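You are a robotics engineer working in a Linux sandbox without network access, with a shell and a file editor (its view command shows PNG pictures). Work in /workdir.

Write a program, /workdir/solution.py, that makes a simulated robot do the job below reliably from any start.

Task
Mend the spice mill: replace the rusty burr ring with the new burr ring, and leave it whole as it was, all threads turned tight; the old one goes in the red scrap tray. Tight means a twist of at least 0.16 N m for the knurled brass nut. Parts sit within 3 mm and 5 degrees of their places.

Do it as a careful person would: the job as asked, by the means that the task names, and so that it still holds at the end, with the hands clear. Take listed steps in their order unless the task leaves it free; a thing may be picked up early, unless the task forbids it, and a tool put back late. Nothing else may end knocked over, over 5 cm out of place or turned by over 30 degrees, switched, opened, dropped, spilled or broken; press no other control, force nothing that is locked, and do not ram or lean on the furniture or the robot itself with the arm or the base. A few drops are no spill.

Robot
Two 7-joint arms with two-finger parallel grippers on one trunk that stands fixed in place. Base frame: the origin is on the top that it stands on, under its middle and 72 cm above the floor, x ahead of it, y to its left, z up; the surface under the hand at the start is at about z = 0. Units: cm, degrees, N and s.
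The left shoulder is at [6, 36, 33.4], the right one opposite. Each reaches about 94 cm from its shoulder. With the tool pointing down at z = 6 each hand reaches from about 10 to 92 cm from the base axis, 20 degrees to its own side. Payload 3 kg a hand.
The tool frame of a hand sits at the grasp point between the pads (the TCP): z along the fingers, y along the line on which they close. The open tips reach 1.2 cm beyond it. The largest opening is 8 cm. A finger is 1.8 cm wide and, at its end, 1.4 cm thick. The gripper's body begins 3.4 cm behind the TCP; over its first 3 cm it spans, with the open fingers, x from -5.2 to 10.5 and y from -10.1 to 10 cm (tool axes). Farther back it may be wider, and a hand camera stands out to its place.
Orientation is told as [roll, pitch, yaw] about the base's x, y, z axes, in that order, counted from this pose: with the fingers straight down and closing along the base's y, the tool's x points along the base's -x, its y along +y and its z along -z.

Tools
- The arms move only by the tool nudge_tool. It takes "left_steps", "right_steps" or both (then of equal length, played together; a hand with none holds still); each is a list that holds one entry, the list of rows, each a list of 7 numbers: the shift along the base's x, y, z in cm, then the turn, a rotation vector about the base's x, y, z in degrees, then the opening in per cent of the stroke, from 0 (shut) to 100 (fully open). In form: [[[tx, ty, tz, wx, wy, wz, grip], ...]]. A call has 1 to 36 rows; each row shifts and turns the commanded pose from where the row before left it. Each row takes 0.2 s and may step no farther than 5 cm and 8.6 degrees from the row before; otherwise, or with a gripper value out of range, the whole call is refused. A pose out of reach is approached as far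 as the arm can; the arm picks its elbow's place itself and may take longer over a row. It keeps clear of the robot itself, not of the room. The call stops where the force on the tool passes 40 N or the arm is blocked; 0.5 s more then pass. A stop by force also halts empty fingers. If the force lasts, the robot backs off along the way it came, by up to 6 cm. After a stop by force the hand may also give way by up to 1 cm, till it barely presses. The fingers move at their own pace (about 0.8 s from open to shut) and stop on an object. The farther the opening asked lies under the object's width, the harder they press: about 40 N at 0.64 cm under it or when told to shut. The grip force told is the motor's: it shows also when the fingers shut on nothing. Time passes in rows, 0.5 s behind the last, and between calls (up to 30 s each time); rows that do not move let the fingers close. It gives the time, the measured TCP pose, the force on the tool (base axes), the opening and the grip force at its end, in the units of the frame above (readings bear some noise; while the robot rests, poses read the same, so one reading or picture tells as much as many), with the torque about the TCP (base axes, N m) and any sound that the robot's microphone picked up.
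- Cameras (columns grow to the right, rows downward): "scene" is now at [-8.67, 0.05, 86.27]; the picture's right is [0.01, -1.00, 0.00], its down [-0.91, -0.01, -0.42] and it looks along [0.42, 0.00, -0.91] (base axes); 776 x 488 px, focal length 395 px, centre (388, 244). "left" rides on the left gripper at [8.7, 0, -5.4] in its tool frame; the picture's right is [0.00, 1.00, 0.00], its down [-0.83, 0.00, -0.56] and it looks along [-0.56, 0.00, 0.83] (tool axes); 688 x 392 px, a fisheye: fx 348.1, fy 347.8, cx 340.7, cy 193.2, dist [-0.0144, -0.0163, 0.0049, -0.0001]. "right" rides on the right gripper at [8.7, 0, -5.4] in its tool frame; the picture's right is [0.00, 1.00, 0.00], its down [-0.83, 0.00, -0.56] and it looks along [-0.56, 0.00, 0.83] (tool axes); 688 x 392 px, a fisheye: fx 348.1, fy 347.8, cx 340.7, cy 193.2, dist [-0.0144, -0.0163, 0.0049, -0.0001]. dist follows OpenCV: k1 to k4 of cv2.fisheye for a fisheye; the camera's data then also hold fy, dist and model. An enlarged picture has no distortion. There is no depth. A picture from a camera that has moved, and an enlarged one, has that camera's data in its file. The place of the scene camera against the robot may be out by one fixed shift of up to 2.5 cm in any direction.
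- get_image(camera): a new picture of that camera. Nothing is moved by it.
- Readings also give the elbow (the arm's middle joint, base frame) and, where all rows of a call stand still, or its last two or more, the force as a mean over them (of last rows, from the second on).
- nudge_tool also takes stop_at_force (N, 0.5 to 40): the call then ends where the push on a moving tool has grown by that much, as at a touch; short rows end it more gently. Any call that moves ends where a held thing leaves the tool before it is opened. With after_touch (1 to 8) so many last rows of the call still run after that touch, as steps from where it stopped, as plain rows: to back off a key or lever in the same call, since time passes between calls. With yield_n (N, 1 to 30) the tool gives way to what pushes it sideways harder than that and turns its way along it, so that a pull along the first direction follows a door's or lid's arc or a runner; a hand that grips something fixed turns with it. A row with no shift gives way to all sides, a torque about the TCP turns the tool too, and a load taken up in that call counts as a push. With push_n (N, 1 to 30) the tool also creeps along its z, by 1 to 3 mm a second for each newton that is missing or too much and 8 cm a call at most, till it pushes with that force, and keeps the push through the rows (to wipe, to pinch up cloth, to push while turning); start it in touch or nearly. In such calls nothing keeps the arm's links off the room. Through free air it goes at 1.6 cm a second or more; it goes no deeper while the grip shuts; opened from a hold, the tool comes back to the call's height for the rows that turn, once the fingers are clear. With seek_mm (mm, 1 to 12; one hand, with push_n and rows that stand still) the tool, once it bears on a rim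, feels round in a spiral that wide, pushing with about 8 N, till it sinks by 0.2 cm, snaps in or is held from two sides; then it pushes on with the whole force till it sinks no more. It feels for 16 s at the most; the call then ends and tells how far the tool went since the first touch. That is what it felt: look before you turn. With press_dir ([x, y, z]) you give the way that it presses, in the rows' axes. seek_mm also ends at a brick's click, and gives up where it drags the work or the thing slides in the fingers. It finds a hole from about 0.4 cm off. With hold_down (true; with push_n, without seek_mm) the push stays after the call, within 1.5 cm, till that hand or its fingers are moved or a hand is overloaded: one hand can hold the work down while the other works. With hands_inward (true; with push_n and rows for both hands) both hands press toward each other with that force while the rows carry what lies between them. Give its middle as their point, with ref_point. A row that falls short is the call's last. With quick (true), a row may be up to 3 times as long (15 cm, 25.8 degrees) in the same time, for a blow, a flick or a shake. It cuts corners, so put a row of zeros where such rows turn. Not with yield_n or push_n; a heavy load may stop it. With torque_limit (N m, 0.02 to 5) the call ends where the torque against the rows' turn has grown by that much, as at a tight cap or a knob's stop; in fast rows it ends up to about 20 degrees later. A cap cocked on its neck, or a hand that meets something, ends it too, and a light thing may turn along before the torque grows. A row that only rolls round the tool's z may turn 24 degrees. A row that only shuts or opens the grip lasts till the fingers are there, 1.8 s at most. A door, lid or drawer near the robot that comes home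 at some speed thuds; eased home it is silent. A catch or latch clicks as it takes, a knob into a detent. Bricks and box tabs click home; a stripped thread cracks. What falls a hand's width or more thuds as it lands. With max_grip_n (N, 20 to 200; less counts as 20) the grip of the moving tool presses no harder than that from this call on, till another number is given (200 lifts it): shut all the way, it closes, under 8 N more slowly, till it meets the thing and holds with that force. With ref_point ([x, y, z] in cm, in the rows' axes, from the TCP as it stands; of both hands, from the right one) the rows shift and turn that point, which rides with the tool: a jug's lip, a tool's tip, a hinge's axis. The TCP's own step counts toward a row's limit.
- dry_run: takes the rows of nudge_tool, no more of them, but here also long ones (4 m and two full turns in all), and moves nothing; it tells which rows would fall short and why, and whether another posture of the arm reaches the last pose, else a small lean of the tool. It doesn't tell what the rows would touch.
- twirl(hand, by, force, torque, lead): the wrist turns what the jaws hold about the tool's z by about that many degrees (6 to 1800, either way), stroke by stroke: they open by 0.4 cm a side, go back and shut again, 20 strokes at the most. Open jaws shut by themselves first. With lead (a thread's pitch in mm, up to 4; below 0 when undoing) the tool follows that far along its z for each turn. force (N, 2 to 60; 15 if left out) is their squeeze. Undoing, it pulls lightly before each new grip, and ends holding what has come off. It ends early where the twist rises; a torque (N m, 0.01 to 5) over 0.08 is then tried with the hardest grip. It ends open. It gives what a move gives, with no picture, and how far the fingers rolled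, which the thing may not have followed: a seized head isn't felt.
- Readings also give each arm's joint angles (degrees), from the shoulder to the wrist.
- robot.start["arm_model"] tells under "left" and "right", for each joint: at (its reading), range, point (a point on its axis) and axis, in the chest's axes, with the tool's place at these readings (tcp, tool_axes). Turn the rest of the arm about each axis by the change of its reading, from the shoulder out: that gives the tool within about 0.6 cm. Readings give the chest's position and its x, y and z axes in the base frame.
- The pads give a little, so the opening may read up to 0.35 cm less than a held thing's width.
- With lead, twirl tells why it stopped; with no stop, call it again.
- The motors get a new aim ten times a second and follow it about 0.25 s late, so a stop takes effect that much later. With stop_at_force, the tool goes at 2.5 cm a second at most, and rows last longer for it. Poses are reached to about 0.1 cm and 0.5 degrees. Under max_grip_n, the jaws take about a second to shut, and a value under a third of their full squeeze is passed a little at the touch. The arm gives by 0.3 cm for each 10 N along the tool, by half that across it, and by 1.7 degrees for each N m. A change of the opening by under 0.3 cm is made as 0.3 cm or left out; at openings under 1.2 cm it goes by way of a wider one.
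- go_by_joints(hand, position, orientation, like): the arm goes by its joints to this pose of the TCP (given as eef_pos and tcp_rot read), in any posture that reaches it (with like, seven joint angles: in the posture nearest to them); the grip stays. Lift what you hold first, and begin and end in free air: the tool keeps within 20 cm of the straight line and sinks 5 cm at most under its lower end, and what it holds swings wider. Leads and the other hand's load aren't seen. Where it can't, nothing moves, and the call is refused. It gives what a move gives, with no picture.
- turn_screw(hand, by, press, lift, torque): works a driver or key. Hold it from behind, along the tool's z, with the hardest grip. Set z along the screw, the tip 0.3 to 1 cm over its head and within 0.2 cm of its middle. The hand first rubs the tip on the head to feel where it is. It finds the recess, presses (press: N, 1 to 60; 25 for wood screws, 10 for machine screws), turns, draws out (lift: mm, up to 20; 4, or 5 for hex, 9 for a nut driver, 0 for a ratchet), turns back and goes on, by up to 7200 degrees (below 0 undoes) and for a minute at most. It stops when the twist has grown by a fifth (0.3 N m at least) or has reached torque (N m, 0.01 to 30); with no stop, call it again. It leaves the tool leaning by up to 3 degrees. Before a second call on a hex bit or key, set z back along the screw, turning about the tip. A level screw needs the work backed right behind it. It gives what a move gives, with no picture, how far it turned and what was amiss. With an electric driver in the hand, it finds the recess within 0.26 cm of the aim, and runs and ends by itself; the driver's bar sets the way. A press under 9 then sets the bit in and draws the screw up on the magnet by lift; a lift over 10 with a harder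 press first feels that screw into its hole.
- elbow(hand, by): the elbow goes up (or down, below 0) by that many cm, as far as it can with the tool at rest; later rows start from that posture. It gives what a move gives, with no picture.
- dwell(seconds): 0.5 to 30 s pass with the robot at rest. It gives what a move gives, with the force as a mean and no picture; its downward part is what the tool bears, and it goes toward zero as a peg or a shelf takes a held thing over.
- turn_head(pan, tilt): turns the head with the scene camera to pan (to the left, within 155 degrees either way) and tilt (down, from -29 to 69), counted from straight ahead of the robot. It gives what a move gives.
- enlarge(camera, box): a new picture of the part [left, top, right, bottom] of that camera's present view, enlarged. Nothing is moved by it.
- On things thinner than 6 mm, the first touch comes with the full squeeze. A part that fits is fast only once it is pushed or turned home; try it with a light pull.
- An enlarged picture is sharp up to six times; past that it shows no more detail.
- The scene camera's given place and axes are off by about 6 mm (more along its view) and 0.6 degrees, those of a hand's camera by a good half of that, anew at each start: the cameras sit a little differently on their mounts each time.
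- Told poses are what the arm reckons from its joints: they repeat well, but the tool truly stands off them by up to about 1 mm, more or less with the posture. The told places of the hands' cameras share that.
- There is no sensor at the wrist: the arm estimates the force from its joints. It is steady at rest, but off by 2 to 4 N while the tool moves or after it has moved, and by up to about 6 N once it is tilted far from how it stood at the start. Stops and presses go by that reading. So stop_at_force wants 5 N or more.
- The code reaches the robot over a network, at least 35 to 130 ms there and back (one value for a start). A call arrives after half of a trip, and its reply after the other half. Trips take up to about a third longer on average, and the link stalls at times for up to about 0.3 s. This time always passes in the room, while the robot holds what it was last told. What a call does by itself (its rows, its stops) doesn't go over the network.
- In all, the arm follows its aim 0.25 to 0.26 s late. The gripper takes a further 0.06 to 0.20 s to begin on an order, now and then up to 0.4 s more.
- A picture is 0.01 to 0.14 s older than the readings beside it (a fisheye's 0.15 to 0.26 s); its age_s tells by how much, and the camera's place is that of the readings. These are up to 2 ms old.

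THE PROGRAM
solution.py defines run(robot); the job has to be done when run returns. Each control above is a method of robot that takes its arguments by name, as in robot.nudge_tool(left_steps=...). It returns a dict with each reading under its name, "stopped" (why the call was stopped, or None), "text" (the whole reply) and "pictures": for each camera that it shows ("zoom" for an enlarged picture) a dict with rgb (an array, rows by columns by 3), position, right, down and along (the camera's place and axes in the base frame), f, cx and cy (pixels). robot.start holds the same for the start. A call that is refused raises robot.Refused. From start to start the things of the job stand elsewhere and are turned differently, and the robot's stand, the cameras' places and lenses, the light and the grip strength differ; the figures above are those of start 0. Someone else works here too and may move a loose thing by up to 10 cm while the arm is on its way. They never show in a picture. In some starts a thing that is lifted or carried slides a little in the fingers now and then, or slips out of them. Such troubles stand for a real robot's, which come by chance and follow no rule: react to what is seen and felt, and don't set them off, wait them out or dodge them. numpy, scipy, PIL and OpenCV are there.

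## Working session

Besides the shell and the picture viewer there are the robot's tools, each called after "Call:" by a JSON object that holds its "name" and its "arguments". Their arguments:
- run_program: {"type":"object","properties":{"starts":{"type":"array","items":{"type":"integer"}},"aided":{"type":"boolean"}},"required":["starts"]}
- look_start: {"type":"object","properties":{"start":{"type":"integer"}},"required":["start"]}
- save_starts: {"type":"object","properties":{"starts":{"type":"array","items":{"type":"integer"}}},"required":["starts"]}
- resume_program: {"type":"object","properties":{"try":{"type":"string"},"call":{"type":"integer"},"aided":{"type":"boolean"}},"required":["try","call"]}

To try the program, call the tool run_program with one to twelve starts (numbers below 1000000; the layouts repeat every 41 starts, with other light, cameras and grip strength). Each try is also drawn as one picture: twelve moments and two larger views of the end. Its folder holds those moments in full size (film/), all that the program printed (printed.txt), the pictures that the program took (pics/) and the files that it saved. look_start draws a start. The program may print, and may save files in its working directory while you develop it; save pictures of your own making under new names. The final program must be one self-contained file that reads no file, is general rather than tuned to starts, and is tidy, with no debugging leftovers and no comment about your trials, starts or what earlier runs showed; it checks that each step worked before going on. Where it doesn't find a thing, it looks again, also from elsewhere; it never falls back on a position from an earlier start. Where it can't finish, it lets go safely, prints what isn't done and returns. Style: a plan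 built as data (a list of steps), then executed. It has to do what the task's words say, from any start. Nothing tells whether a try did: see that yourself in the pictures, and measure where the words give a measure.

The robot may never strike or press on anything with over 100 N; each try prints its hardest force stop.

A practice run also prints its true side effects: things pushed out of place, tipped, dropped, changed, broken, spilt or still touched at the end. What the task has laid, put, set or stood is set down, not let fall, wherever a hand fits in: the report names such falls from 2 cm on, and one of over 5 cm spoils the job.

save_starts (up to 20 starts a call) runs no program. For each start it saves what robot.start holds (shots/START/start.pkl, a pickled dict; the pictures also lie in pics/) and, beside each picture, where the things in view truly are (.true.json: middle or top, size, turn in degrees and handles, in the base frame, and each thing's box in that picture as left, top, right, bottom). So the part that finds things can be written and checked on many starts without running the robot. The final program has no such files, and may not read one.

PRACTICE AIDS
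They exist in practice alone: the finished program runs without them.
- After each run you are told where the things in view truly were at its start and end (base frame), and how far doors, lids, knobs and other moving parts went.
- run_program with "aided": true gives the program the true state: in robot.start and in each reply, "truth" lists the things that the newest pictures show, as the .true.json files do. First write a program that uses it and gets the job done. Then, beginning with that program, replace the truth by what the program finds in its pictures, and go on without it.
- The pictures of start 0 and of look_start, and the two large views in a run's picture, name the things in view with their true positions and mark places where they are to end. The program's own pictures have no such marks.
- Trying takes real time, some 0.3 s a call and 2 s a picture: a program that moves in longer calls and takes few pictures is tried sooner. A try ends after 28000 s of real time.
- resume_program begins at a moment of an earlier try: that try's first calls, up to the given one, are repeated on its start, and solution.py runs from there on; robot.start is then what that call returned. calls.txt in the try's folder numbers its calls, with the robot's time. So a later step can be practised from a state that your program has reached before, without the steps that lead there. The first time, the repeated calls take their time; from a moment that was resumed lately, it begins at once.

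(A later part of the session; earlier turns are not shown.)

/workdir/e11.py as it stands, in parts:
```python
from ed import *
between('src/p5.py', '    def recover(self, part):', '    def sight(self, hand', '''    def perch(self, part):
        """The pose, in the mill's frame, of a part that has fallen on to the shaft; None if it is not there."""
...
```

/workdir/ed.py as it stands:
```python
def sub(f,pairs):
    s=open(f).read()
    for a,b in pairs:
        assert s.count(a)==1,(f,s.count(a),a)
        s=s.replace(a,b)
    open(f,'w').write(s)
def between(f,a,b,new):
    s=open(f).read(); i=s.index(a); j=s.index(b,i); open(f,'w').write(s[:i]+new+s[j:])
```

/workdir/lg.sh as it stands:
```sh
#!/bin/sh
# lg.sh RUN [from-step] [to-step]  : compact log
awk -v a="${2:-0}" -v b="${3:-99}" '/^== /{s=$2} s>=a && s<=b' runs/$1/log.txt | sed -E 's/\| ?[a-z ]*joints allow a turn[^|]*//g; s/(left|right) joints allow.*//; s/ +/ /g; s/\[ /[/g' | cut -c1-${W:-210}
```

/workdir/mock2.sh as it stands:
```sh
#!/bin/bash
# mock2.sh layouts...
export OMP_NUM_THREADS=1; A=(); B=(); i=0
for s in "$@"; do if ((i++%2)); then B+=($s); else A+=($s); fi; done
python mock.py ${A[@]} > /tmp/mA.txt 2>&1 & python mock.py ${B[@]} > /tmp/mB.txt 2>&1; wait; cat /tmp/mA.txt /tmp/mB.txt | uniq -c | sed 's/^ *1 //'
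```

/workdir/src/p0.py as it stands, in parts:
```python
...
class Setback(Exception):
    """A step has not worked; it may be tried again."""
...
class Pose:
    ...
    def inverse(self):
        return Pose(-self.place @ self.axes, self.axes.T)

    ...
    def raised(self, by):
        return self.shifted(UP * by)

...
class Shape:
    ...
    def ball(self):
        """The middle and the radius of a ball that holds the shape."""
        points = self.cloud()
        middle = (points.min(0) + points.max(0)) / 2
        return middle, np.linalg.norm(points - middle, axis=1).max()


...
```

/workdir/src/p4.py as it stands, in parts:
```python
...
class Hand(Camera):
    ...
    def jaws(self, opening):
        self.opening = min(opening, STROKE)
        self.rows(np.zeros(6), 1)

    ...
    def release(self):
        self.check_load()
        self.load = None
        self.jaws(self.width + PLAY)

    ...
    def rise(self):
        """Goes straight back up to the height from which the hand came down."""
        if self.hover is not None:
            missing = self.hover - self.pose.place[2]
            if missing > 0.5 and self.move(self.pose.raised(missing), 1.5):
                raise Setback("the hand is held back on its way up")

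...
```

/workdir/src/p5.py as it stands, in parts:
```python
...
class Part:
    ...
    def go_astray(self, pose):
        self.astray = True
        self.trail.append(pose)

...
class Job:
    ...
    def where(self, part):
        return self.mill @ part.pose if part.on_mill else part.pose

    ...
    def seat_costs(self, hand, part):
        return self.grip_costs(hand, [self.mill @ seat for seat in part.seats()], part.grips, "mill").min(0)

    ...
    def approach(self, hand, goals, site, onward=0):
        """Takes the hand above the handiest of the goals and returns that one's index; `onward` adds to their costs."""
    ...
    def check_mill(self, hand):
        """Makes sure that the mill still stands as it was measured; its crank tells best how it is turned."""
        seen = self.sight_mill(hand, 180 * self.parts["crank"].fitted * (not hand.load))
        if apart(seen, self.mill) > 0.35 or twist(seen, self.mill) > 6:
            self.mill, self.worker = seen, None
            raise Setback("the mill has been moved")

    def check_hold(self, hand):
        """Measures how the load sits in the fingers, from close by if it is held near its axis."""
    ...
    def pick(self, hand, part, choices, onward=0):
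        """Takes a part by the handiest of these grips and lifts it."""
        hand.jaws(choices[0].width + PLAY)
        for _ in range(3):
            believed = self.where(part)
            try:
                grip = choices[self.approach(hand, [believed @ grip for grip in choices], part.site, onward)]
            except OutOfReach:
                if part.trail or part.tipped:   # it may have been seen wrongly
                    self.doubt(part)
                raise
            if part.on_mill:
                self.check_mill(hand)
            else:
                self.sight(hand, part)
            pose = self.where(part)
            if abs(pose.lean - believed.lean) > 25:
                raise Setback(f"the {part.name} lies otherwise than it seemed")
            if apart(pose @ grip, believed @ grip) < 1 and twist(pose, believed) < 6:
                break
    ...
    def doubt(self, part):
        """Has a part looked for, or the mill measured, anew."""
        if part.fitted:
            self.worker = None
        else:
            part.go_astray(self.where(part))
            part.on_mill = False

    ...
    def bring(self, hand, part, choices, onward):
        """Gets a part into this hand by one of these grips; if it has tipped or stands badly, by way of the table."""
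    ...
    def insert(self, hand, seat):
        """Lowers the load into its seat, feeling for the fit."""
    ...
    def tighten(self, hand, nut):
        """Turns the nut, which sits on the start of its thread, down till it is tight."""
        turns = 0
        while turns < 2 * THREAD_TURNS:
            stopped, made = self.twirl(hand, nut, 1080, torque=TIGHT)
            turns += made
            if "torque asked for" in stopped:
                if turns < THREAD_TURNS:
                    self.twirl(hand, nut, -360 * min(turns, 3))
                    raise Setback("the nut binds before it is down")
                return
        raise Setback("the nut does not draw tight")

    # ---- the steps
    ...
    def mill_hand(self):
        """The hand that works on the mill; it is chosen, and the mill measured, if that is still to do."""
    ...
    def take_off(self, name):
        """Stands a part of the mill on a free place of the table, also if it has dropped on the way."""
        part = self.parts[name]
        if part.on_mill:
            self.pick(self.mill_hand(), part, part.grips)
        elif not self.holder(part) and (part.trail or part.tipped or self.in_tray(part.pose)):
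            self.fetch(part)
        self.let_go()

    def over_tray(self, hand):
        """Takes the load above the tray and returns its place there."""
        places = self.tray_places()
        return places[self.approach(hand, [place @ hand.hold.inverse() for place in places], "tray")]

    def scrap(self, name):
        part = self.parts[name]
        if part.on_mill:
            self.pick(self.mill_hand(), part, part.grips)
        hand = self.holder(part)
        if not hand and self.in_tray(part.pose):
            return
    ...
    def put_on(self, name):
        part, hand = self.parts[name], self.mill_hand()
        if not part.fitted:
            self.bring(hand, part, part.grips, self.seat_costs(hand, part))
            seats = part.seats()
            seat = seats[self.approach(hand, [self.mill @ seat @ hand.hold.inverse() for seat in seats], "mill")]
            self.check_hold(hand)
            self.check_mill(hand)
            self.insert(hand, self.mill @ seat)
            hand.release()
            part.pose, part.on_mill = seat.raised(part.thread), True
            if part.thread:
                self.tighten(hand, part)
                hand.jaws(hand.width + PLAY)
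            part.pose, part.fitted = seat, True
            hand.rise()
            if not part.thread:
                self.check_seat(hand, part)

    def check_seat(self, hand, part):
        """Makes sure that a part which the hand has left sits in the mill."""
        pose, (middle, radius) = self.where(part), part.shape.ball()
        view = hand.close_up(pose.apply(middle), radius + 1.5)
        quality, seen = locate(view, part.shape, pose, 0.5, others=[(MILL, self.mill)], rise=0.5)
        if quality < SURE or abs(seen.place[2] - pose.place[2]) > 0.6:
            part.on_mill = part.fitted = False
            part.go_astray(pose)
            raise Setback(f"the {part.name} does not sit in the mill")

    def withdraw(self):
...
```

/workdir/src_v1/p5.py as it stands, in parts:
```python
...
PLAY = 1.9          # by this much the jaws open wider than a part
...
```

```bash
cd /workdir && cat src/p0.py src/p1.py
```

```text
"""Mend the spice mill: take it apart, swap the burr ring and put it together again.

Lengths are in cm, angles in degrees, forces in N, all in the robot's base frame.
"""
from dataclasses import dataclass, field, replace

import cv2
import numpy as np
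from scipy.ndimage import gaussian_filter
from scipy.sparse.csgraph import dijkstra
from scipy.spatial.transform import Rotation

UP = np.array([0.0, 0.0, 1.0])
TOOL_DOWN = np.diag([-1.0, 1.0, -1.0])


class Setback(Exception):
    """A step has not worked; it may be tried again."""


class OutOfReach(Setback):
    """The hand has no clear way there."""


# ------------------------------------------------------------------ geometry

def turn(vector):
    """The rotation matrix of a rotation vector in degrees."""
    return Rotation.from_rotvec(vector, degrees=True).as_matrix()


def spin(angle):
    """A turn about the vertical."""
    return turn(UP * angle)


def tool_axes(yaw, tilt=0.0):
    """The axes of a hand that is turned by yaw and leans by tilt, camera uppermost."""
    return spin(yaw) @ turn([0.0, tilt, 0.0]) @ TOOL_DOWN


def wrap(angle, period=360.0):
    return (angle + period / 2) % period - period / 2


def heading(way):
    return np.degrees(np.arctan2(way[1], way[0]))


def circle(radius, z=0.0, count=36):
    angle = np.arange(count) * 2 * np.pi / count
    return np.column_stack([radius * np.cos(angle), radius * np.sin(angle), np.full(count, z)])


def lattice(*axes):
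    """All combinations of the given coordinates, one to a row."""
    return np.stack(np.meshgrid(*axes, indexing="ij"), -1).reshape(-1, len(axes))


@dataclass
class Pose:
    place: np.ndarray
    axes: np.ndarray = field(default_factory=lambda: np.eye(3))

    @staticmethod
    def upright(x, y, z=0.0, yaw=0.0):
        return Pose(np.array([x, y, z], float), spin(yaw))

    def __matmul__(self, other):
        return Pose(self.apply(other.place), self.axes @ other.axes)

    def inverse(self):
        return Pose(-self.place @ self.axes, self.axes.T)

    def apply(self, points):
        return points @ self.axes.T + self.place

    def local(self, points):
        return (points - self.place) @ self.axes

    def shifted(self, by):
        return Pose(self.place + by, self.axes)

    def raised(self, by):
        return self.shifted(UP * by)

    @property
    def yaw(self):
        """Where the y axis points, counted from the base's y."""
        return np.degrees(np.arctan2(-self.axes[0, 1], self.axes[1, 1]))

    @property
    def lean(self):
        return np.degrees(np.arccos(np.clip(self.axes[2, 2], -1, 1)))


ORIGIN = Pose(np.zeros(3))


def apart(a, b):
    """The level distance between two poses."""
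    return np.hypot(*(a.place - b.place)[:2])


def twist(a, b):
    """The angle by which one pose is turned against the other."""
    return np.degrees(Rotation.from_matrix(a.axes @ b.axes.T).magnitude())


def best_of(results):
    """The (score, pose) pair with the highest score."""
    return max(results, key=lambda result: result[0], default=(0.0, None))


# -------------------------------------------------------------------- shapes

@dataclass
class Shape:
    """A turned part with its origin on its axis, at its foot."""
    rims: list = field(default_factory=list)     # round edges: (radius, z)
    sides: list = field(default_factory=list)    # cylinders seen in outline: (radius, z0, z1)
    lines: list = field(default_factory=list)    # straight edges, which tell its yaw: (a, b)
    tubes: list = field(default_factory=list)    # its bulk: (inner radius, outer radius, z0, z1)
    boxes: list = field(default_factory=list)    # more bulk: (low corner, high corner)
    limbs: list = field(default_factory=list)    # other shapes that are fixed to it: (shape, pose)

    def topped(self, other, z, yaw):
        """This shape with another one standing on its axis at that height."""
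        return replace(self, limbs=[*self.limbs, (other, Pose.upright(0, 0, z, yaw))])

    def grown(self, by):
        """The shape's bulk, thicker by so much all round."""
        return Shape(tubes=[(0, outer + by, z0 - by, z1 + by) for _, outer, z0, z1 in self.tubes],
                     boxes=[(np.subtract(low, by), np.add(high, by)) for low, high in self.boxes],
                     limbs=[(limb.grown(by), at) for limb, at in self.limbs])

    def round(self):
        """Only what looks the same however the shape is turned."""
        return replace(self, lines=[], boxes=[],
                       limbs=[(limb.round(), at) for limb, at in self.limbs if not apart(at, ORIGIN)])

    def unround(self):
        """Only the edges that tell how the shape is turned."""
        return replace(self, rims=[], sides=[],
                       limbs=[(limb if apart(at, ORIGIN) else limb.unround(), at) for limb, at in self.limbs])

    def edges(self, eye):
        """Points on the edges and their directions, for an eye at that place."""
        points, ways, segments = [np.zeros((0, 3))], [np.zeros((0, 3))], list(self.lines)
        for limb, at in self.limbs:
            limb_points, limb_ways = limb.edges(at.local(eye))
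            points.append(at.apply(limb_points))
            ways.append(limb_ways @ at.axes.T)
        for radius, z in self.rims:
            rim = circle(radius, z, int(30 + 14 * radius))
            points.append(rim)
            ways.append(np.cross(UP, rim) / radius)
        distance, bearing = np.hypot(*eye[:2]), np.arctan2(eye[1], eye[0])
        for radius, z0, z1 in self.sides:
            for side in (-1, 1) if distance > 1.5 * radius else ():
                angle = bearing + side * np.arccos(radius / distance)
                x, y = radius * np.cos(angle), radius * np.sin(angle)
                segments.append(((x, y, z0), (x, y, z1)))
        for a, b in np.array(segments, float):
            length = np.linalg.norm(b - a)
            share = np.linspace(0.12, 0.88, int(5 + 3 * length))[:, None]
            points.append(a + share * (b - a))
            ways.append(np.tile((b - a) / length, (len(share), 1)))
        return np.vstack(points), np.vstack(ways)

    def hides(self, points, eye, skin=0.04):
        """Which of the points this shape hides from the eye."""
        ray = eye - points
        ray[np.abs(ray) < 1e-9] = 1e-9
        hidden = np.zeros(len(points), bool)
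        nearest = -(points[:, :2] * ray[:, :2]).sum(1) / (ray[:, :2] ** 2).sum(1)

        def radius(t):
            return np.hypot(*(points[:, :2] + t[:, None] * ray[:, :2]).T)

        for inner, outer, z0, z1 in self.tubes:
            t = np.clip((np.array([[z0 + skin], [z1 - skin]]) - points[:, 2]) / ray[:, 2], 0, 1)
            t0, t1 = t.min(0), t.max(0)
            hidden |= ((t1 > t0) & (radius(np.clip(nearest, t0, t1)) < outer - skin)
                       & (np.maximum(radius(t0), radius(t1)) > inner + skin))
        for low, high in np.array(self.boxes, float):
            t = (np.array([[low + skin], [high - skin]]) - points) / ray
            hidden |= np.maximum(t.min(0).max(1), 0) < np.minimum(t.max(0).min(1), 1)
        for limb, at in self.limbs:
            hidden |= limb.hides(at.local(points), at.local(eye))
        return hidden

    def distance(self, points):
        """How far each point lies from the shape's bulk, holes filled."""
        gaps = [np.hypot(np.maximum(np.hypot(points[..., 0], points[..., 1]) - outer, 0),
                         points[..., 2] - np.clip(points[..., 2], z0, z1)) for _, outer, z0, z1 in self.tubes]
        gaps += [np.linalg.norm(points - np.clip(points, low, high), axis=-1) for low, high in self.boxes]
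        return np.min(gaps + [limb.distance(at.local(points)) for limb, at in self.limbs], 0)

    def cloud(self):
        """Points spread over the shape's bulk."""
        return np.vstack([circle(outer, z, 12) for _, outer, *levels in self.tubes for z in levels]
                         + [lattice(*[np.linspace(a, b, 2 + int((b - a) / 2.3)) for a, b in zip(*box)])
                            for box in self.boxes]
                         + [at.apply(limb.cloud()) for limb, at in self.limbs])

    def ball(self):
        """The middle and the radius of a ball that holds the shape."""
        points = self.cloud()
        middle = (points.min(0) + points.max(0)) / 2
        return middle, np.linalg.norm(points - middle, axis=1).max()


def both_sides(lines):
    """These lines and their mirror images across the part's x axis."""
    return lines + [tuple((x, -y, z) for x, y, z in line) for line in lines]


def both_ends(lines):
    """These lines and their mirror images across the part's y axis."""
    return lines + [tuple((-x, y, z) for x, y, z in line) for line in lines]


def rectangle(x, y, z):
    return both_ends([((x, -y, z), (x, y, z))]) + both_sides([((-x, y, z), (x, y, z))])


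MILL = Shape(
    rims=[(6.0, 1.1), (3.9, 8.9), (3.8, 9.0), (2.47, 10.0), (2.17, 10.0)],
    sides=[(0.55, 11.5, 14.7)],
    lines=(both_sides(both_ends([((0.37, 2.14, 10.0), (0.37, 2.44, 10.0)), ((0.37, 2.44, 9.0), (0.37, 2.44, 10.0))]))
           + both_sides([((3.7, 0.91, 5.48), (5.3, 0.91, 4.28))]) + rectangle(0.45, 0.45, 15.98)),
    tubes=[(0, 6.0, 0, 1.1), (0, 3.4, 0, 8.3), (0, 3.9, 8.3, 9.0), (2.17, 2.47, 9.0, 10.0),
           (0, 0.55, 9.0, 14.8), (0, 0.45, 14.8, 16.1), (0, 0.3, 16.1, 17.3)])
RING = Shape(
    rims=[(2.1, 2.25), (1.66, 2.25), (2.1, 0.0), (1.2, 0.0)],
    sides=[(2.1, 0.1, 2.2)],
    lines=both_sides(both_ends([((0.3, 2.1, 0.9), (0.3, 2.45, 0.9)), ((0.3, 2.45, 0.1), (0.3, 2.45, 0.9))])
                     + [((-0.3, 2.45, 0.9), (0.3, 2.45, 0.9))]),
    tubes=[(1.65, 2.1, 0, 2.25), (1.42, 2.1, 0, 1.1)],
    boxes=[((-0.3, 2.0, 0.1), (0.3, 2.45, 0.9)), ((-0.3, -2.45, 0.1), (0.3, -2.0, 0.9))])
HOPPER = Shape(
    rims=[(2.56, 5.28), (2.85, 5.3), (2.95, 5.08)],
    sides=[(2.88, 0.5, 4.7)],
    tubes=[(2.565, 2.87, 0, 5.3), (1.7, 2.6, 2.4, 2.6)])
KNOB = Shape(
    rims=[(0.7, 3.83)],
    sides=[(1.12, 1.5, 3.2)],
    tubes=[(0, 0.7, 0.4, 3.83), (0, 1.12, 1.5, 3.2)])
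CRANK = Shape(
    rims=[(1.3, 1.35), (1.3, 0.0)],
    sides=[(1.3, 0.1, 1.3)],
    lines=rectangle(0.48, 0.48, 1.4) + both_sides([((1.5, 0.62, 0.42), (6.5, 0.62, 0.42))]),
    tubes=[(0.55, 1.3, 0, 1.4)],
    boxes=[((1.0, -0.62, 0.1), (8.3, 0.62, 0.42))],
    limbs=[(KNOB, Pose.upright(7.55, 0))])
NUT = Shape(
    rims=[(1.335, 1.48), (1.39, 0.41)],
    sides=[(1.37, 0.45, 1.45)],
    tubes=[(0, 0.9, 0, 1.7), (0, 1.35, 0.4, 1.5)])


def fingers(gap):
    """The two fingers in the tool's frame."""
    y = gap / 2
    boxes = [((-1, y - 0.03, -0.58), (1, y + 1.28, 0.85)), ((-1, y + 0.7, -1.9), (1, y + 1.8, -0.58)),
             ((-1, y + 1.2, -3.4), (1, y + 2.8, -1.5))]
    return Shape(
        lines=both_sides([((1, y + 0.805, -0.65), (1, y + 0.805, 0.81)), ((1, y + 1.28, -0.65), (1, y + 1.28, 0.81)),
                          ((1, y, 0.81), (1, y + 0.8, 0.81)), ((-1, y, -0.58), (-1, y + 0.68, -0.58)),
                          ((1, y + 0.68, -0.65), (-1, y + 0.68, -0.58)), ((1, y + 1.4, -0.68), (1, y + 2.15, -1.9))]),
        boxes=[*boxes, *(((x0, -y1, z0), (x1, -y0, z1)) for (x0, y0, z0), (x1, y1, z1) in boxes)])
```

```bash
cd /workdir && cp -r src src_v5 && python - <<'E'
from ed import *
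sub('src/p5.py', [('''        part, hand = self.parts[name], self.mill_hand()
        if not part.fitted:
            self.bring(hand, part, part.grips, self.seat_costs(hand, part))
            seats = part.seats()
            seat = seats[self.approach(hand, [self.mill @ seat @ hand.hold.inverse() for seat in seats], "mill")]
            self.check_hold(hand)
            self.check_mill(hand)
            self.insert(hand, self.mill @ seat)
            hand.release()
            part.pose, part.on_mill = seat.raised(part.thread), True
            if part.thread:
                self.tighten(hand, part)
                hand.jaws(hand.width + PLAY)
            part.pose, part.fitted = seat, True
            hand.rise()
            if not part.thread:
                self.check_seat(hand, part)
''', '''        part = self.parts[name]
        if part.fitted:
            return
        hand, seats = self.mill_hand(), part.seats()
        self.bring(hand, part, part.grips, self.seat_costs(hand, part))
        seat = seats[self.approach(hand, [self.mill @ seat @ hand.hold.inverse() for seat in seats], "mill")]
        self.check_hold(hand)
        self.check_mill(hand)
        self.insert(hand, self.mill @ seat)
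        hand.release()
        part.pose, part.on_mill = seat.raised(part.thread), True
        if part.thread:
            self.tighten(hand, part)
        else:
            self.check_seat(hand, part)
        part.pose, part.fitted = seat, True
        hand.rise()
'''),
('''                    raise Setback("the nut binds before it is down")
                return
''','''                    raise Setback("the nut binds before it is down")
                hand.jaws(hand.width + PLAY)
                return
'''),
('''        """Makes sure that a part which the hand has left sits in the mill."""
        pose, (middle, radius) = self.where(part), part.shape.ball()
''','''        """Rises from a part that has been let go, and makes sure that it sits in the mill."""
        hand.rise()
        pose, (middle, radius) = self.where(part), part.shape.ball()
'''),
('''            part.on_mill = part.fitted = False
            part.go_astray(pose)
            raise Setback(f"the {part.name} does not sit in the mill")
''','''            self.doubt(part)
            raise Setback(f"the {part.name} does not sit in the mill")
''')])
E
./mock2.sh 2 3; ./build.sh dev ""
```

```text
2 OK l:nut (43,-20) l:cra (32,-20) l:hop (22,1) l:rus45 (42,-38) l:new44 l:hop l:cra l:nut swings 47 15s
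3 OK l:nut (22,-26) l:cra (16,-14) l:hop (31,-29) l:rus45 (19,0) r:rus22 (57,-42) l:new45 l:hop l:cra l:nut swings 55 25s
1955 solution.py
```

Call:
{"name": "run_program", "arguments": {"starts": [200,201,202,203,208,211,212,213,215,216,217,218], "aided": true}}

```text
start 200: the program ran to its end; ended at 924 s after 345 calls; force stops 0; side effects: none; picture: runs/041_start200/film.png
truly, at the start (base frame, cm): green spice mill middle [22.1, -21.7, 8.6], turned -1.0 degrees; new burr ring middle [41.3, -24.7, 1.1], turned 70.0 degrees; brass hopper middle [22.1, -21.7, 11.7], turned -1.0 degrees; steel crank middle [25.8, -21.8, 16.7], turned -1.0 degrees; knurled brass nut middle [22.1, -21.7, 17.1], turned -1.0 degrees; rusty burr ring middle [22.1, -21.7, 10.1], turned -1.0 degrees; scrap top [43.5, -48.6, 0.4], turned -65.0 degrees; leaflet middle [40.5, 1.3, 13.3], turned -41.0 degrees; red scrap tray middle [43.5, -48.6, 1.3], turned -65.0 degrees
truly, at the end (base frame, cm): green spice mill middle [22.1, -21.7, 8.6], turned -1.0 degrees; new burr ring middle [22.1, -21.7, 10.1], turned 0.0 degrees; brass hopper middle [22.1, -21.8, 11.7], turned -1.0 degrees; steel crank middle [25.8, -21.9, 16.7], turned -2.0 degrees; knurled brass nut middle [22.1, -21.7, 17.1], turned 153.0 degrees; rusty burr ring middle [43.0, -48.5, 1.5], turned 154.0 degrees; scrap top [43.5, -48.6, 0.4], turned -65.0 degrees
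put the new ring in the mill: the new ring is not between the fingers
done 923.7

start 201: the program ran to its end; ended at 1975 s after 871 calls; force stops 0; side effects: none; picture: runs/041_start201/film.png
truly, at the start (base frame, cm): green spice mill middle [18.2, -15.2, 8.6], turned -71.0 degrees; new burr ring middle [34.4, -39.9, 1.1], turned -67.0 degrees; brass hopper middle [18.2, -15.2, 11.7], turned -71.0 degrees; steel crank middle [19.4, -18.7, 16.7], turned -71.0 degrees; knurled brass nut middle [18.2, -15.2, 17.1], turned -71.0 degrees; rusty burr ring middle [18.2, -15.2, 10.1], turned -71.0 degrees; scrap top [28.9, -64.8, 0.4], turned -93.0 degrees; leaflet middle [53.2, -32.3, 13.3], turned -103.0 degrees
truly, at the end (base frame, cm): green spice mill middle [18.2, -15.2, 8.6], turned -71.0 degrees; new burr ring middle [18.2, -15.2, 10.1], turned 109.0 degrees; brass hopper middle [16.6, -44.2, 2.9], turned -140.0 degrees; steel crank middle [45.7, 6.4, 1.9], turned 149.0 degrees; knurled brass nut middle [30.8, 1.0, 1.0], turned -173.0 degrees; rusty burr ring middle [28.4, -64.5, 1.5], turned -170.0 degrees; scrap top [28.9, -64.8, 0.4], turned -93.0 degrees
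take off the crank: the crank has slipped out of the fingers
put the rusty ring in the scrap tray: the rusty ring has slipped out of the fingers
put the new ring in the mill: the new ring is not between the fingers
put the hopper back: the hopper has slipped out of the fingers
put the hopper back: the hopper is not in sight
put the hopper back: the left hand cannot get at the hopper
put the hopper back: the hopper is not in sight
put the hopper back: the left hand cannot get at the hopper
put the hopper back: the hopper is not in sight
put the hopper back: the left hand cannot get at the hopper
put the hopper back: the hopper is not in sight
put the hopper back: the left hand cannot get at the hopper
put the hopper back: the hopper is not in sight
put the hopper back: the left hand cannot get at the hopper
put the hopper back: the hopper is not in sight
NOT DONE at put the hopper back
Not done: put the hopper back; put the crank back; screw the nut on tight; take the hands away

start 202: the program ran to its end; ended at 766 s after 287 calls; force stops 0; side effects: none; picture: runs/041_start202/film.png
truly, at the start (base frame, cm): green spice mill middle [22.0, 14.7, 8.6], turned -112.0 degrees; new burr ring middle [39.1, 19.2, 1.1], turned 113.0 degrees; brass hopper middle [22.0, 14.7, 11.7], turned -112.0 degrees; steel crank middle [20.6, 11.2, 16.7], turned -112.0 degrees; knurled brass nut middle [22.0, 14.7, 17.1], turned -112.0 degrees; rusty burr ring middle [22.0, 14.7, 10.1], turned -112.0 degrees; scrap top [23.3, -14.1, 0.4], turned -129.0 degrees; leaflet middle [59.6, 26.1, 13.3], turned -83.0 degrees
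truly, at the end (base frame, cm): green spice mill middle [22.0, 14.7, 8.6], turned -113.0 degrees; new burr ring middle [22.0, 14.7, 10.1], turned -112.0 degrees; brass hopper middle [22.0, 14.6, 11.7], turned -113.0 degrees; steel crank middle [20.6, 11.3, 16.7], turned -113.0 degrees; knurled brass nut middle [22.0, 14.7, 17.1], turned -146.0 degrees; rusty burr ring middle [22.9, -14.5, 1.5], turned 108.0 degrees; scrap top [23.3, -14.1, 0.4], turned -129.0 degrees
done 765.7

start 203: the program ran to its end; ended at 769 s after 294 calls; force stops 0; side effects: none; picture: runs/041_start203/film.png
truly, at the start (base frame, cm): green spice mill middle [21.3, -15.4, 8.6], turned -95.0 degrees; new burr ring middle [44.2, -16.1, 1.1], turned 82.0 degrees; brass hopper middle [21.3, -15.4, 11.7], turned -95.0 degrees; steel crank middle [21.0, -19.1, 16.7], turned -95.0 degrees; knurled brass nut middle [21.3, -15.4, 17.1], turned -95.0 degrees; rusty burr ring middle [21.3, -15.4, 10.1], turned -95.0 degrees; scrap top [52.1, -34.6, 0.4], turned 63.0 degrees; leaflet middle [57.6, 1.1, 13.3], turned -44.0 degrees; red scrap tray middle [52.1, -34.6, 1.3], turned 63.0 degrees
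truly, at the end (base frame, cm): green spice mill middle [21.3, -15.4, 8.6], turned -94.0 degrees; brass hopper middle [21.3, -15.4, 11.7], turned -95.0 degrees; steel crank middle [21.0, -19.1, 16.7], turned -96.0 degrees; knurled brass nut middle [21.3, -15.4, 17.1], turned 64.0 degrees; rusty burr ring middle [52.1, -35.1, 1.5], turned 30.0 degrees; scrap top [52.1, -34.6, 0.4], turned 63.0 degrees
done 768.9

start 208: the program ran to its end; ended at 1407 s after 506 calls; force stops 0; side effects: none; picture: runs/041_start208/film.png
truly, at the start (base frame, cm): green spice mill middle [38.4, -19.2, 8.6], turned -99.0 degrees; new burr ring middle [30.1, -8.3, 1.1], turned 53.0 degrees; brass hopper middle [38.4, -19.2, 11.7], turned -99.0 degrees; steel crank middle [37.8, -22.9, 16.7], turned -99.0 degrees; knurled brass nut middle [38.4, -19.2, 17.1], turned -99.0 degrees; rusty burr ring middle [38.4, -19.2, 10.1], turned -99.0 degrees; scrap top [57.1, -42.8, 0.4], turned -48.0 degrees; leaflet middle [49.7, 6.0, 13.3], turned -29.0 degrees
truly, at the end (base frame, cm): green spice mill middle [38.4, -19.2, 8.6], turned -99.0 degrees; brass hopper middle [38.3, -19.2, 11.7], turned -99.0 degrees; steel crank middle [37.7, -22.9, 16.7], turned -100.0 degrees; knurled brass nut middle [38.4, -19.2, 17.1], turned -106.0 degrees; rusty burr ring middle [56.5, -43.0, 1.5], turned -6.0 degrees; scrap top [57.1, -42.8, 0.4], turned -48.0 degrees
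take off the crank: the crank has slipped out of the fingers
take off the crank: the left hand cannot get at the crank
take off the crank: the crank has slid in the fingers
screw the nut on tight: the nut does not pass the shaft
screw the nut on tight: the nut has slipped out of the fingers
done 1407.3

start 211: the program ran to its end; ended at 822 s after 287 calls; force stops 0; side effects: none; picture: runs/041_start211/film.png
truly, at the start (base frame, cm): green spice mill middle [26.6, -8.2, 8.6], turned 42.0 degrees; new burr ring middle [34.6, -31.8, 1.1], turned -10.0 degrees; brass hopper middle [26.6, -8.2, 11.7], turned 42.0 degrees; steel crank middle [29.4, -5.8, 16.7], turned 42.0 degrees; knurled brass nut middle [26.6, -8.2, 17.1], turned 42.0 degrees; rusty burr ring middle [26.6, -8.2, 10.1], turned 42.0 degrees; scrap top [52.9, -31.7, 0.4], turned 37.0 degrees; leaflet middle [53.0, 0.4, 13.3], turned -53.0 degrees; red scrap tray middle [52.9, -31.7, 1.3], turned 37.0 degrees
truly, at the end (base frame, cm): green spice mill middle [26.6, -8.2, 8.6], turned 42.0 degrees; new burr ring middle [26.7, -8.3, 10.1], turned -138.0 degrees; brass hopper middle [26.7, -8.2, 11.7], turned 46.0 degrees; steel crank middle [29.4, -5.8, 16.7], turned 40.0 degrees; knurled brass nut middle [26.6, -8.2, 17.1], turned 17.0 degrees; rusty burr ring middle [53.5, -31.5, 1.5], turned -54.0 degrees; scrap top [52.9, -31.7, 0.4], turned 37.0 degrees
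done 821.8

start 212: the program ran to its end; ended at 876 s after 327 calls; force stops 0; side effects: none; picture: runs/041_start212/film.png
truly, at the start (base frame, cm): green spice mill middle [31.1, -8.9, 8.6], turned -106.0 degrees; new burr ring middle [16.9, -20.4, 1.1], turned 38.0 degrees; brass hopper middle [31.1, -8.9, 11.7], turned -106.0 degrees; steel crank middle [30.1, -12.4, 16.7], turned -106.0 degrees; knurled brass nut middle [31.1, -8.9, 17.1], turned -106.0 degrees; rusty burr ring middle [31.1, -8.9, 10.1], turned -106.0 degrees; scrap top [44.9, -40.1, 0.4], turned -79.0 degrees; leaflet middle [54.6, 0.1, 13.3], turned -35.0 degrees; red scrap tray middle [44.9, -40.1, 1.3], turned -79.0 degrees
truly, at the end (base frame, cm): green spice mill middle [31.1, -8.9, 8.6], turned -106.0 degrees; new burr ring middle [31.2, -8.8, 10.1], turned 74.0 degrees; brass hopper middle [31.1, -8.9, 11.7], turned -106.0 degrees; steel crank middle [30.1, -12.4, 16.7], turned -107.0 degrees; knurled brass nut middle [31.1, -8.9, 17.1], turned 38.0 degrees; rusty burr ring middle [45.0, -40.0, 1.5], turned -156.0 degrees; scrap top [44.8, -40.0, 0.4], turned -79.0 degrees
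put the crank back: the crank is not between the fingers
done 875.9

start 213: the program ran to its end; ended at 1409 s after 559 calls; force stops 0; side effects: none; picture: runs/041_start213/film.png
truly, at the start (base frame, cm): green spice mill middle [28.4, -14.3, 8.6], turned -102.0 degrees; new burr ring middle [17.6, -28.4, 1.1], turned 127.0 degrees; brass hopper middle [28.4, -14.3, 11.7], turned -102.0 degrees; steel crank middle [27.7, -17.9, 16.7], turned -102.0 degrees; knurled brass nut middle [28.4, -14.3, 17.1], turned -102.0 degrees; rusty burr ring middle [28.4, -14.3, 10.1], turned -102.0 degrees; scrap top [34.4, -42.9, 0.4], turned 69.0 degrees; red scrap tray middle [34.4, -42.9, 1.3], turned 69.0 degrees; leaflet middle [57.7, -22.8, 13.3], turned -86.0 degrees
truly, at the end (base frame, cm): green spice mill middle [28.4, -14.2, 8.6], turned -102.0 degrees; new burr ring middle [17.6, -28.4, 1.1], turned 127.0 degrees; steel crank middle [43.1, 13.1, 1.9], turned -173.0 degrees; knurled brass nut middle [30.8, 3.8, 1.0], turned -37.0 degrees; rusty burr ring middle [28.4, -14.2, 10.1], turned -102.0 degrees; scrap top [34.4, -42.9, 0.4], turned 69.0 degrees
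take off the hopper: the hopper has slipped out of the fingers
take off the hopper: the hopper is not in sight
take off the hopper: the hopper is not in sight
take off the hopper: the hopper is not where it was
take off the hopper: the hopper is not in sight
take off the hopper: the hopper is not in sight
take off the hopper: the hopper is not where it was
take off the hopper: the hopper is not in sight
take off the hopper: the hopper is not in sight
take off the hopper: the hopper is not where it was
take off the hopper: the hopper is not in sight
take off the hopper: the hopper is not in sight
NOT DONE at take off the hopper
Not done: take off the hopper; put the rusty ring in the scrap tray; put the new ring in the mill; put the hopper back; put the crank back; screw the nut on tight; take the hands away

start 215: the program ran to its end; ended at 1109 s after 425 calls; force stops 0; side effects: none; picture: runs/041_start215/film.png
truly, at the start (base frame, cm): green spice mill middle [28.8, -14.5, 8.6], turned -71.0 degrees; new burr ring middle [29.1, -37.1, 1.1], turned -121.0 degrees; brass hopper middle [28.8, -14.5, 11.7], turned -71.0 degrees; steel crank middle [30.0, -18.0, 16.7], turned -71.0 degrees; knurled brass nut middle [28.8, -14.5, 17.1], turned -71.0 degrees; rusty burr ring middle [28.8, -14.5, 10.1], turned -71.0 degrees; scrap top [27.2, -53.0, 0.4], turned -87.0 degrees; leaflet middle [57.3, -23.2, 13.3], turned -85.0 degrees; red scrap tray middle [27.2, -53.0, 1.3], turned -87.0 degrees
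truly, at the end (base frame, cm): green spice mill middle [28.8, -14.5, 8.6], turned -71.0 degrees; new burr ring middle [28.8, -14.5, 10.1], turned -71.0 degrees; brass hopper middle [28.8, -14.5, 11.7], turned -69.0 degrees; steel crank middle [29.9, -18.0, 16.7], turned -72.0 degrees; knurled brass nut middle [28.8, -14.5, 17.1], turned -91.0 degrees; rusty burr ring middle [26.6, -52.6, 1.5], turned 18.0 degrees; scrap top [27.2, -53.0, 0.4], turned -87.0 degrees
put the rusty ring in the scrap tray: the rusty ring has slipped out of the fingers
put the rusty ring in the scrap tray: the rusty ring has slipped out of the fingers
put the rusty ring in the scrap tray: the rusty ring has slipped out of the fingers
put the crank back: the crank has slipped out of the fingers
done 1109.1

start 216: the program ran to its end; ended at 801 s after 316 calls; force stops 0; side effects: none; picture: runs/041_start216/film.png
truly, at the start (base frame, cm): green spice mill middle [20.0, 5.2, 8.6], turned -68.0 degrees; new burr ring middle [20.8, 17.7, 1.1], turned -165.0 degrees; brass hopper middle [20.0, 5.2, 11.7], turned -68.0 degrees; steel crank middle [21.4, 1.8, 16.7], turned -68.0 degrees; knurled brass nut middle [20.0, 5.2, 17.1], turned -68.0 degrees; scrap top [12.4, -16.5, 0.4], turned 138.0 degrees; leaflet middle [51.6, 23.7, 13.3], turned -76.0 degrees
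truly, at the end (base frame, cm): green spice mill middle [20.0, 5.2, 8.6], turned -68.0 degrees; new burr ring middle [20.0, 5.3, 10.1], turned 113.0 degrees; brass hopper middle [19.9, 5.2, 11.7], turned -68.0 degrees; steel crank middle [21.3, 1.8, 16.7], turned -69.0 degrees; knurled brass nut middle [20.0, 5.2, 17.1], turned 90.0 degrees; rusty burr ring middle [12.0, -16.5, 1.5], turned -87.0 degrees; scrap top [12.4, -16.5, 0.4], turned 138.0 degrees
done 801.4

start 217: the program ran to its end; ended at 894 s after 327 calls; force stops 0; side effects: none; picture: runs/041_start217/film.png
truly, at the start (base frame, cm): green spice mill middle [35.0, -12.6, 8.6], turned -49.0 degrees; new burr ring middle [51.7, -27.2, 1.1], turned -22.0 degrees; brass hopper middle [35.0, -12.6, 11.7], turned -49.0 degrees; steel crank middle [37.5, -15.4, 16.7], turned -49.0 degrees; knurled brass nut middle [35.0, -12.6, 17.1], turned -49.0 degrees; rusty burr ring middle [35.0, -12.6, 10.1], turned -49.0 degrees; scrap top [45.6, -47.9, 0.4], turned -10.0 degrees; leaflet middle [51.8, 5.3, 13.3], turned -30.0 degrees; red scrap tray middle [45.6, -47.9, 1.3], turned -10.0 degrees
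truly, at the end (base frame, cm): green spice mill middle [35.0, -12.6, 8.6], turned -49.0 degrees; new burr ring middle [35.1, -12.6, 10.1], turned 131.0 degrees; brass hopper middle [35.0, -12.6, 11.7], turned -49.0 degrees; steel crank middle [37.4, -15.4, 16.7], turned -50.0 degrees; knurled brass nut middle [35.0, -12.6, 17.1], turned -100.0 degrees; rusty burr ring middle [45.1, -48.1, 1.5], turned 6.0 degrees; scrap top [45.6, -47.9, 0.4], turned -10.0 degrees
done 893.8

start 218: the program ran to its end; ended at 785 s after 288 calls; force stops 0; side effects: none; picture: runs/041_start218/film.png
truly, at the start (base frame, cm): green spice mill middle [22.0, -14.7, 8.6], turned -92.0 degrees; new burr ring middle [27.8, -28.4, 1.1], turned 142.0 degrees; brass hopper middle [22.0, -14.7, 11.7], turned -92.0 degrees; steel crank middle [21.9, -18.4, 16.7], turned -92.0 degrees; knurled brass nut middle [22.0, -14.7, 17.1], turned -92.0 degrees; rusty burr ring middle [22.0, -14.7, 10.1], turned -92.0 degrees; scrap top [43.8, -18.0, 0.4], turned 137.0 degrees; leaflet middle [55.6, 3.5, 13.3], turned -47.0 degrees; red scrap tray middle [43.8, -18.0, 1.3], turned 137.0 degrees
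truly, at the end (base frame, cm): green spice mill middle [22.0, -14.7, 8.6], turned -92.0 degrees; new burr ring middle [22.0, -14.7, 10.1], turned 89.0 degrees; brass hopper middle [22.0, -14.7, 11.7], turned -91.0 degrees; steel crank middle [21.8, -18.4, 16.7], turned -93.0 degrees; knurled brass nut middle [22.0, -14.7, 17.1], turned 69.0 degrees; rusty burr ring middle [44.0, -17.0, 1.5], turned -165.0 degrees; scrap top [43.8, -18.0, 0.4], turned 137.0 degrees
done 785.3
```

```bash
cd /workdir; W=220 ./lg.sh 041_start201 8 8 | grep -v 'enlarge\|get_image\|dwell\|evidence\|fit (\|locate' | head -120
```

```text
== 8 put the hopper back calls 330
 truth green spi [18.2, -15.2, 8.6] -71.0; new burr [18.2, -15.2, 10.1] 109.0; brass hop [34.0, -16.9, 2.7] -56.0; steel cra [45.7, 6.4, 1.9] 149.0; knurled b [30.8, 1.0, 1.0] -173.0; rusty bur [28.4, -64.5, 1.5] -170.0;
> bring left hopper 
> pick left hopper 
 #331 t815 nudge l [18.16, -15.18, 21.47] [-0.1, 45.2, -4.0] F [-0.1, 1.2, -0.4] gap 7.62 
 #332 t817 go_by l [34.06, -16.96, 15.24] [0.0, 0.0, -59.9] F [0.9, 0.5, -0.1] gap 7.62 q [56 23 7 116 -4 41 5] d0 
 #333 t818 nudge l [34.09, -16.97, 15.27] [0.0, 0.0, -59.9] F [1.0, 0.5, -1.0] gap 7.99 
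 #336 t821 nudge l [34.09, -16.97, 15.27] [0.0, 0.0, -59.9] F [1.1, 0.5, -1.0] gap 7.6 
 #337 t825 nudge l {'stop_at_force': 7.0} [34.05, -17.01, 6.18] [0.0, 0.0, -60.4] F [1.1, 1.5, -1.1] gap 7.6 
 match 0.84
 #340 t828 nudge l {'stop_at_force': 7.0} [34.08, -16.98, 5.27] [-0.1, 0.0, -59.9] F [0.6, 1.1, -1.1] gap 7.6 
 #341 t830 nudge l [34.1, -16.97, 5.24] [0.0, 0.0, -59.9] F [0.7, 1.2, -0.6] gap 5.75 
 #342 t832 nudge l [34.06, -16.97, 15.31] [0.0, 0.1, -59.9] F [0.1, 0.7, -3.7] gap 5.75 
> check_hold left
 hold: tcp in part (-0.02 0.01 5.31|-0.0^0.0) tilt 0.0
 #345 t834 go_by l [26.54, -17.5, 23.3] [-1.1, -0.6, -65.0] F [0.1, 0.7, -0.1] gap 0.48 q [56 11 13 120 -2 48 5] d13 heard: thud | stopped (left hand): the held thing left the tool; the commanded pose is now the measured
!! put the hopper back: the hopper has slipped out of the fingers
> recover hopper
> hunt hopper (26.47 -17.62 17.99|-65.0^1.3) 
> identify hopper 
 -> (24.53 -13.54 2.86|-162.3^90.0) lean 90 way -162 q 0.39
 #348 t852 cpu14.4 go_by l [45.82, -0.35, 22.16] [-3.1, 28.0, -37.8] F [-0.5, 0.7, -0.7] gap 0.0 q [48 22 -8 103 7 83 0] d2 
 #349 t853 go_by l [53.13, 17.55, 28.79] [-4.7, 51.1, -15.5] F [-1.9, 1.2, -0.3] gap 0.0 q [43 33 -32 85 17 119 -5] d1 
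 #350 t856 go_by l [14.37, 23.25, 75.27] [15.3, 32.3, -11.3] F [-0.4, 1.2, -1.0] gap 0.0 q [31 -22 8 71 11 166 32] d1 
 #351 t858 go_by l [11.56, 12.58, 72.22] [0.2, 22.1, -76.5] F [1.3, 0.8, -0.9] gap 0.0 q [78 -20 -1 75 0 147 1] d1 
> identify hopper 
 -> (37.93 -27.92 2.89|-160.5^90.0) lean 90 way -160 q 0.30
> identify hopper 
 -> (15.14 -20.88 2.86|36.8^90.0) lean 90 way 37 q 0.24
> identify hopper 
 -> (13.18 -18.31 2.87|-0.5^90.0) lean 90 way -1 q 0.32
> identify hopper 
 -> (35.20 -29.68 2.89|-31.4^90.0) lean 90 way -31 q 0.18
> identify hopper 
 -> (46.05 10.69 2.87|-121.3^90.0) lean 90 way -121 q 0.22
> identify hopper 
 -> (18.92 -13.91 2.87|39.4^90.0) lean 90 way 39 q 0.20
> identify hopper 
 -> (2.63 -28.23 2.85|4.3^90.0) lean 90 way 4 q 0.34
> identify hopper 
None
> identify hopper 
 -> (21.66 -48.55 2.86|-71.4^90.0) lean 90 way -71 q 0.08
> identify hopper 
 -> (44.38 -16.47 5.30|-0.0^0.0) lean 180 way 0 q 0.02
> identify hopper 
 -> (48.48 6.26 2.86|148.7^90.0) lean 90 way 149 q 0.15
> identify hopper 
 -> (28.68 -12.71 2.87|-164.0^90.0) lean 90 way -164 q 0.27
> identify hopper 
 -> (-9.12 -6.02 2.89|89.5^90.0) lean 90 way 90 q 0.10
> identify hopper 
 -> (17.47 -39.53 2.86|160.6^90.0) lean 90 way 161 q 0.30
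> identify hopper 
 -> (38.87 -38.57 2.87|59.8^90.0) lean 90 way 60 q 0.04
> identify hopper 
 -> (43.76 -17.49 0.00|-0.0^0.0) lean 0 way 0 q 0.39
> identify hopper 
 -> (41.85 -12.45 2.87|-9.3^90.0) lean 90 way -9 q 0.26
> identify hopper 
 -> (11.64 -12.05 2.87|-36.2^90.0) lean 90 way -36 q 0.30
> identify hopper 
 -> (14.10 -17.78 5.30|-0.0^0.0) lean 180 way 0 q 0.28
> identify hopper 
 -> (16.35 -25.74 2.87|94.1^90.0) lean 90 way 94 q 0.25
> identify hopper 
 -> (35.00 -44.43 2.86|-29.6^90.0) lean 90 way -30 q 0.25
!! put the hopper back: the hopper is not in sight
> recover hopper
> hunt hopper (26.47 -17.62 17.99|-65.0^1.3) 
> identify hopper 
 -> (36.05 -23.33 2.87|-156.4^90.0) lean 90 way -156 q 0.49
> identify hopper 
 -> (28.52 -17.90 2.86|166.0^90.0) lean 90 way 166 q 0.42
 #401 t973 cpu23.8 go_by l [26.18, 10.64, 68.28] [0.1, 22.1, -51.2] F [-1.7, 1.0, -1.8] gap 0.0 q [51 -12 1 75 0 139 0] d1 
 #402 t975 go_by r [32.58, -17.54, 68.32] [0.0, 21.8, 34.6] F [1.0, -0.2, 2.5] gap 6.01 q [34 -12 1 75 0 139 0] d1 
> identify hopper 
 -> (19.67 -15.99 2.88|17.7^90.0) lean 90 way 18 q 0.21
> identify hopper 
 -> (19.68 -16.31 2.88|17.0^90.0) lean 90 way 17 q 0.31
> identify hopper 
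 -> (11.93 -12.90 2.86|-23.3^90.0) lean 90 way -23 q 0.35
> identify hopper 
 -> (38.85 -29.14 2.87|70.3^90.0) lean 90 way 70 q 0.14
> identify hopper 
 -> (41.05 1.89 2.87|58.5^90.0) lean 90 way 59 q 0.23
> identify hopper 
 -> (23.69 -12.03 2.87|-167.1^90.0) lean 90 way -167 q 0.25
> identify hopper 
 -> (11.76 -13.41 2.87|-28.3^90.0) lean 90 way -28 q 0.17
> identify hopper 
 -> (17.83 -45.77 2.85|129.4^90.0) lean 90 way 129 q 0.62
> identify hopper 
 -> (37.58 -33.63 2.84|33.1^90.0) lean 90 way 33 q 0.21
> identify hopper 
 -> (41.24 -15.39 2.87|-8.3^90.0) lean 90 way -8 q 0.05
> identify hopper 
 -> (41.37 4.93 2.87|-31.3^90.0) lean 90 way -31 q 0.19
> identify hopper 
 -> (24.68 -6.49 2.86|-123.0^90.0) lean 90 way -123 q 0.22
> identify hopper 
 -> (-0.05 -22.20 2.87|-79.1^90.0) lean 90 way -79 q 0.25
> identify hopper 
 -> (15.10 -42.03 2.88|-50.4^90.0) lean 90 way -50 q 0.64
> identify hopper 
 -> (35.90 -41.68 2.87|9.6^90.0) lean 90 way 10 q 0.07
> identify hopper 
 -> (39.73 -25.66 2.86|-9.4^90.0) lean 90 way -9 q 0.24
> identify hopper 
 -> (45.46 10.38 2.88|-110.3^90.0) lean 90 way -110 q 0.21
> identify hopper 
 -> (13.14 -11.30 2.88|-49.7^90.0) lean 90 way -50 q 0.27
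> identify hopper 
 -> (11.66 -13.56 2.87|-17.1^90.0) lean 90 way -17 q 0.32
> identify hopper 
 -> (15.05 -29.03 2.87|-149.1^90.0) lean 90 way -149 q 0.12
> identify hopper 
 -> (39.26 -27.54 2.86|-9.6^90.0) lean 90 way -10 q 0.26
> bring left hopper 
> pick left hopper 
```

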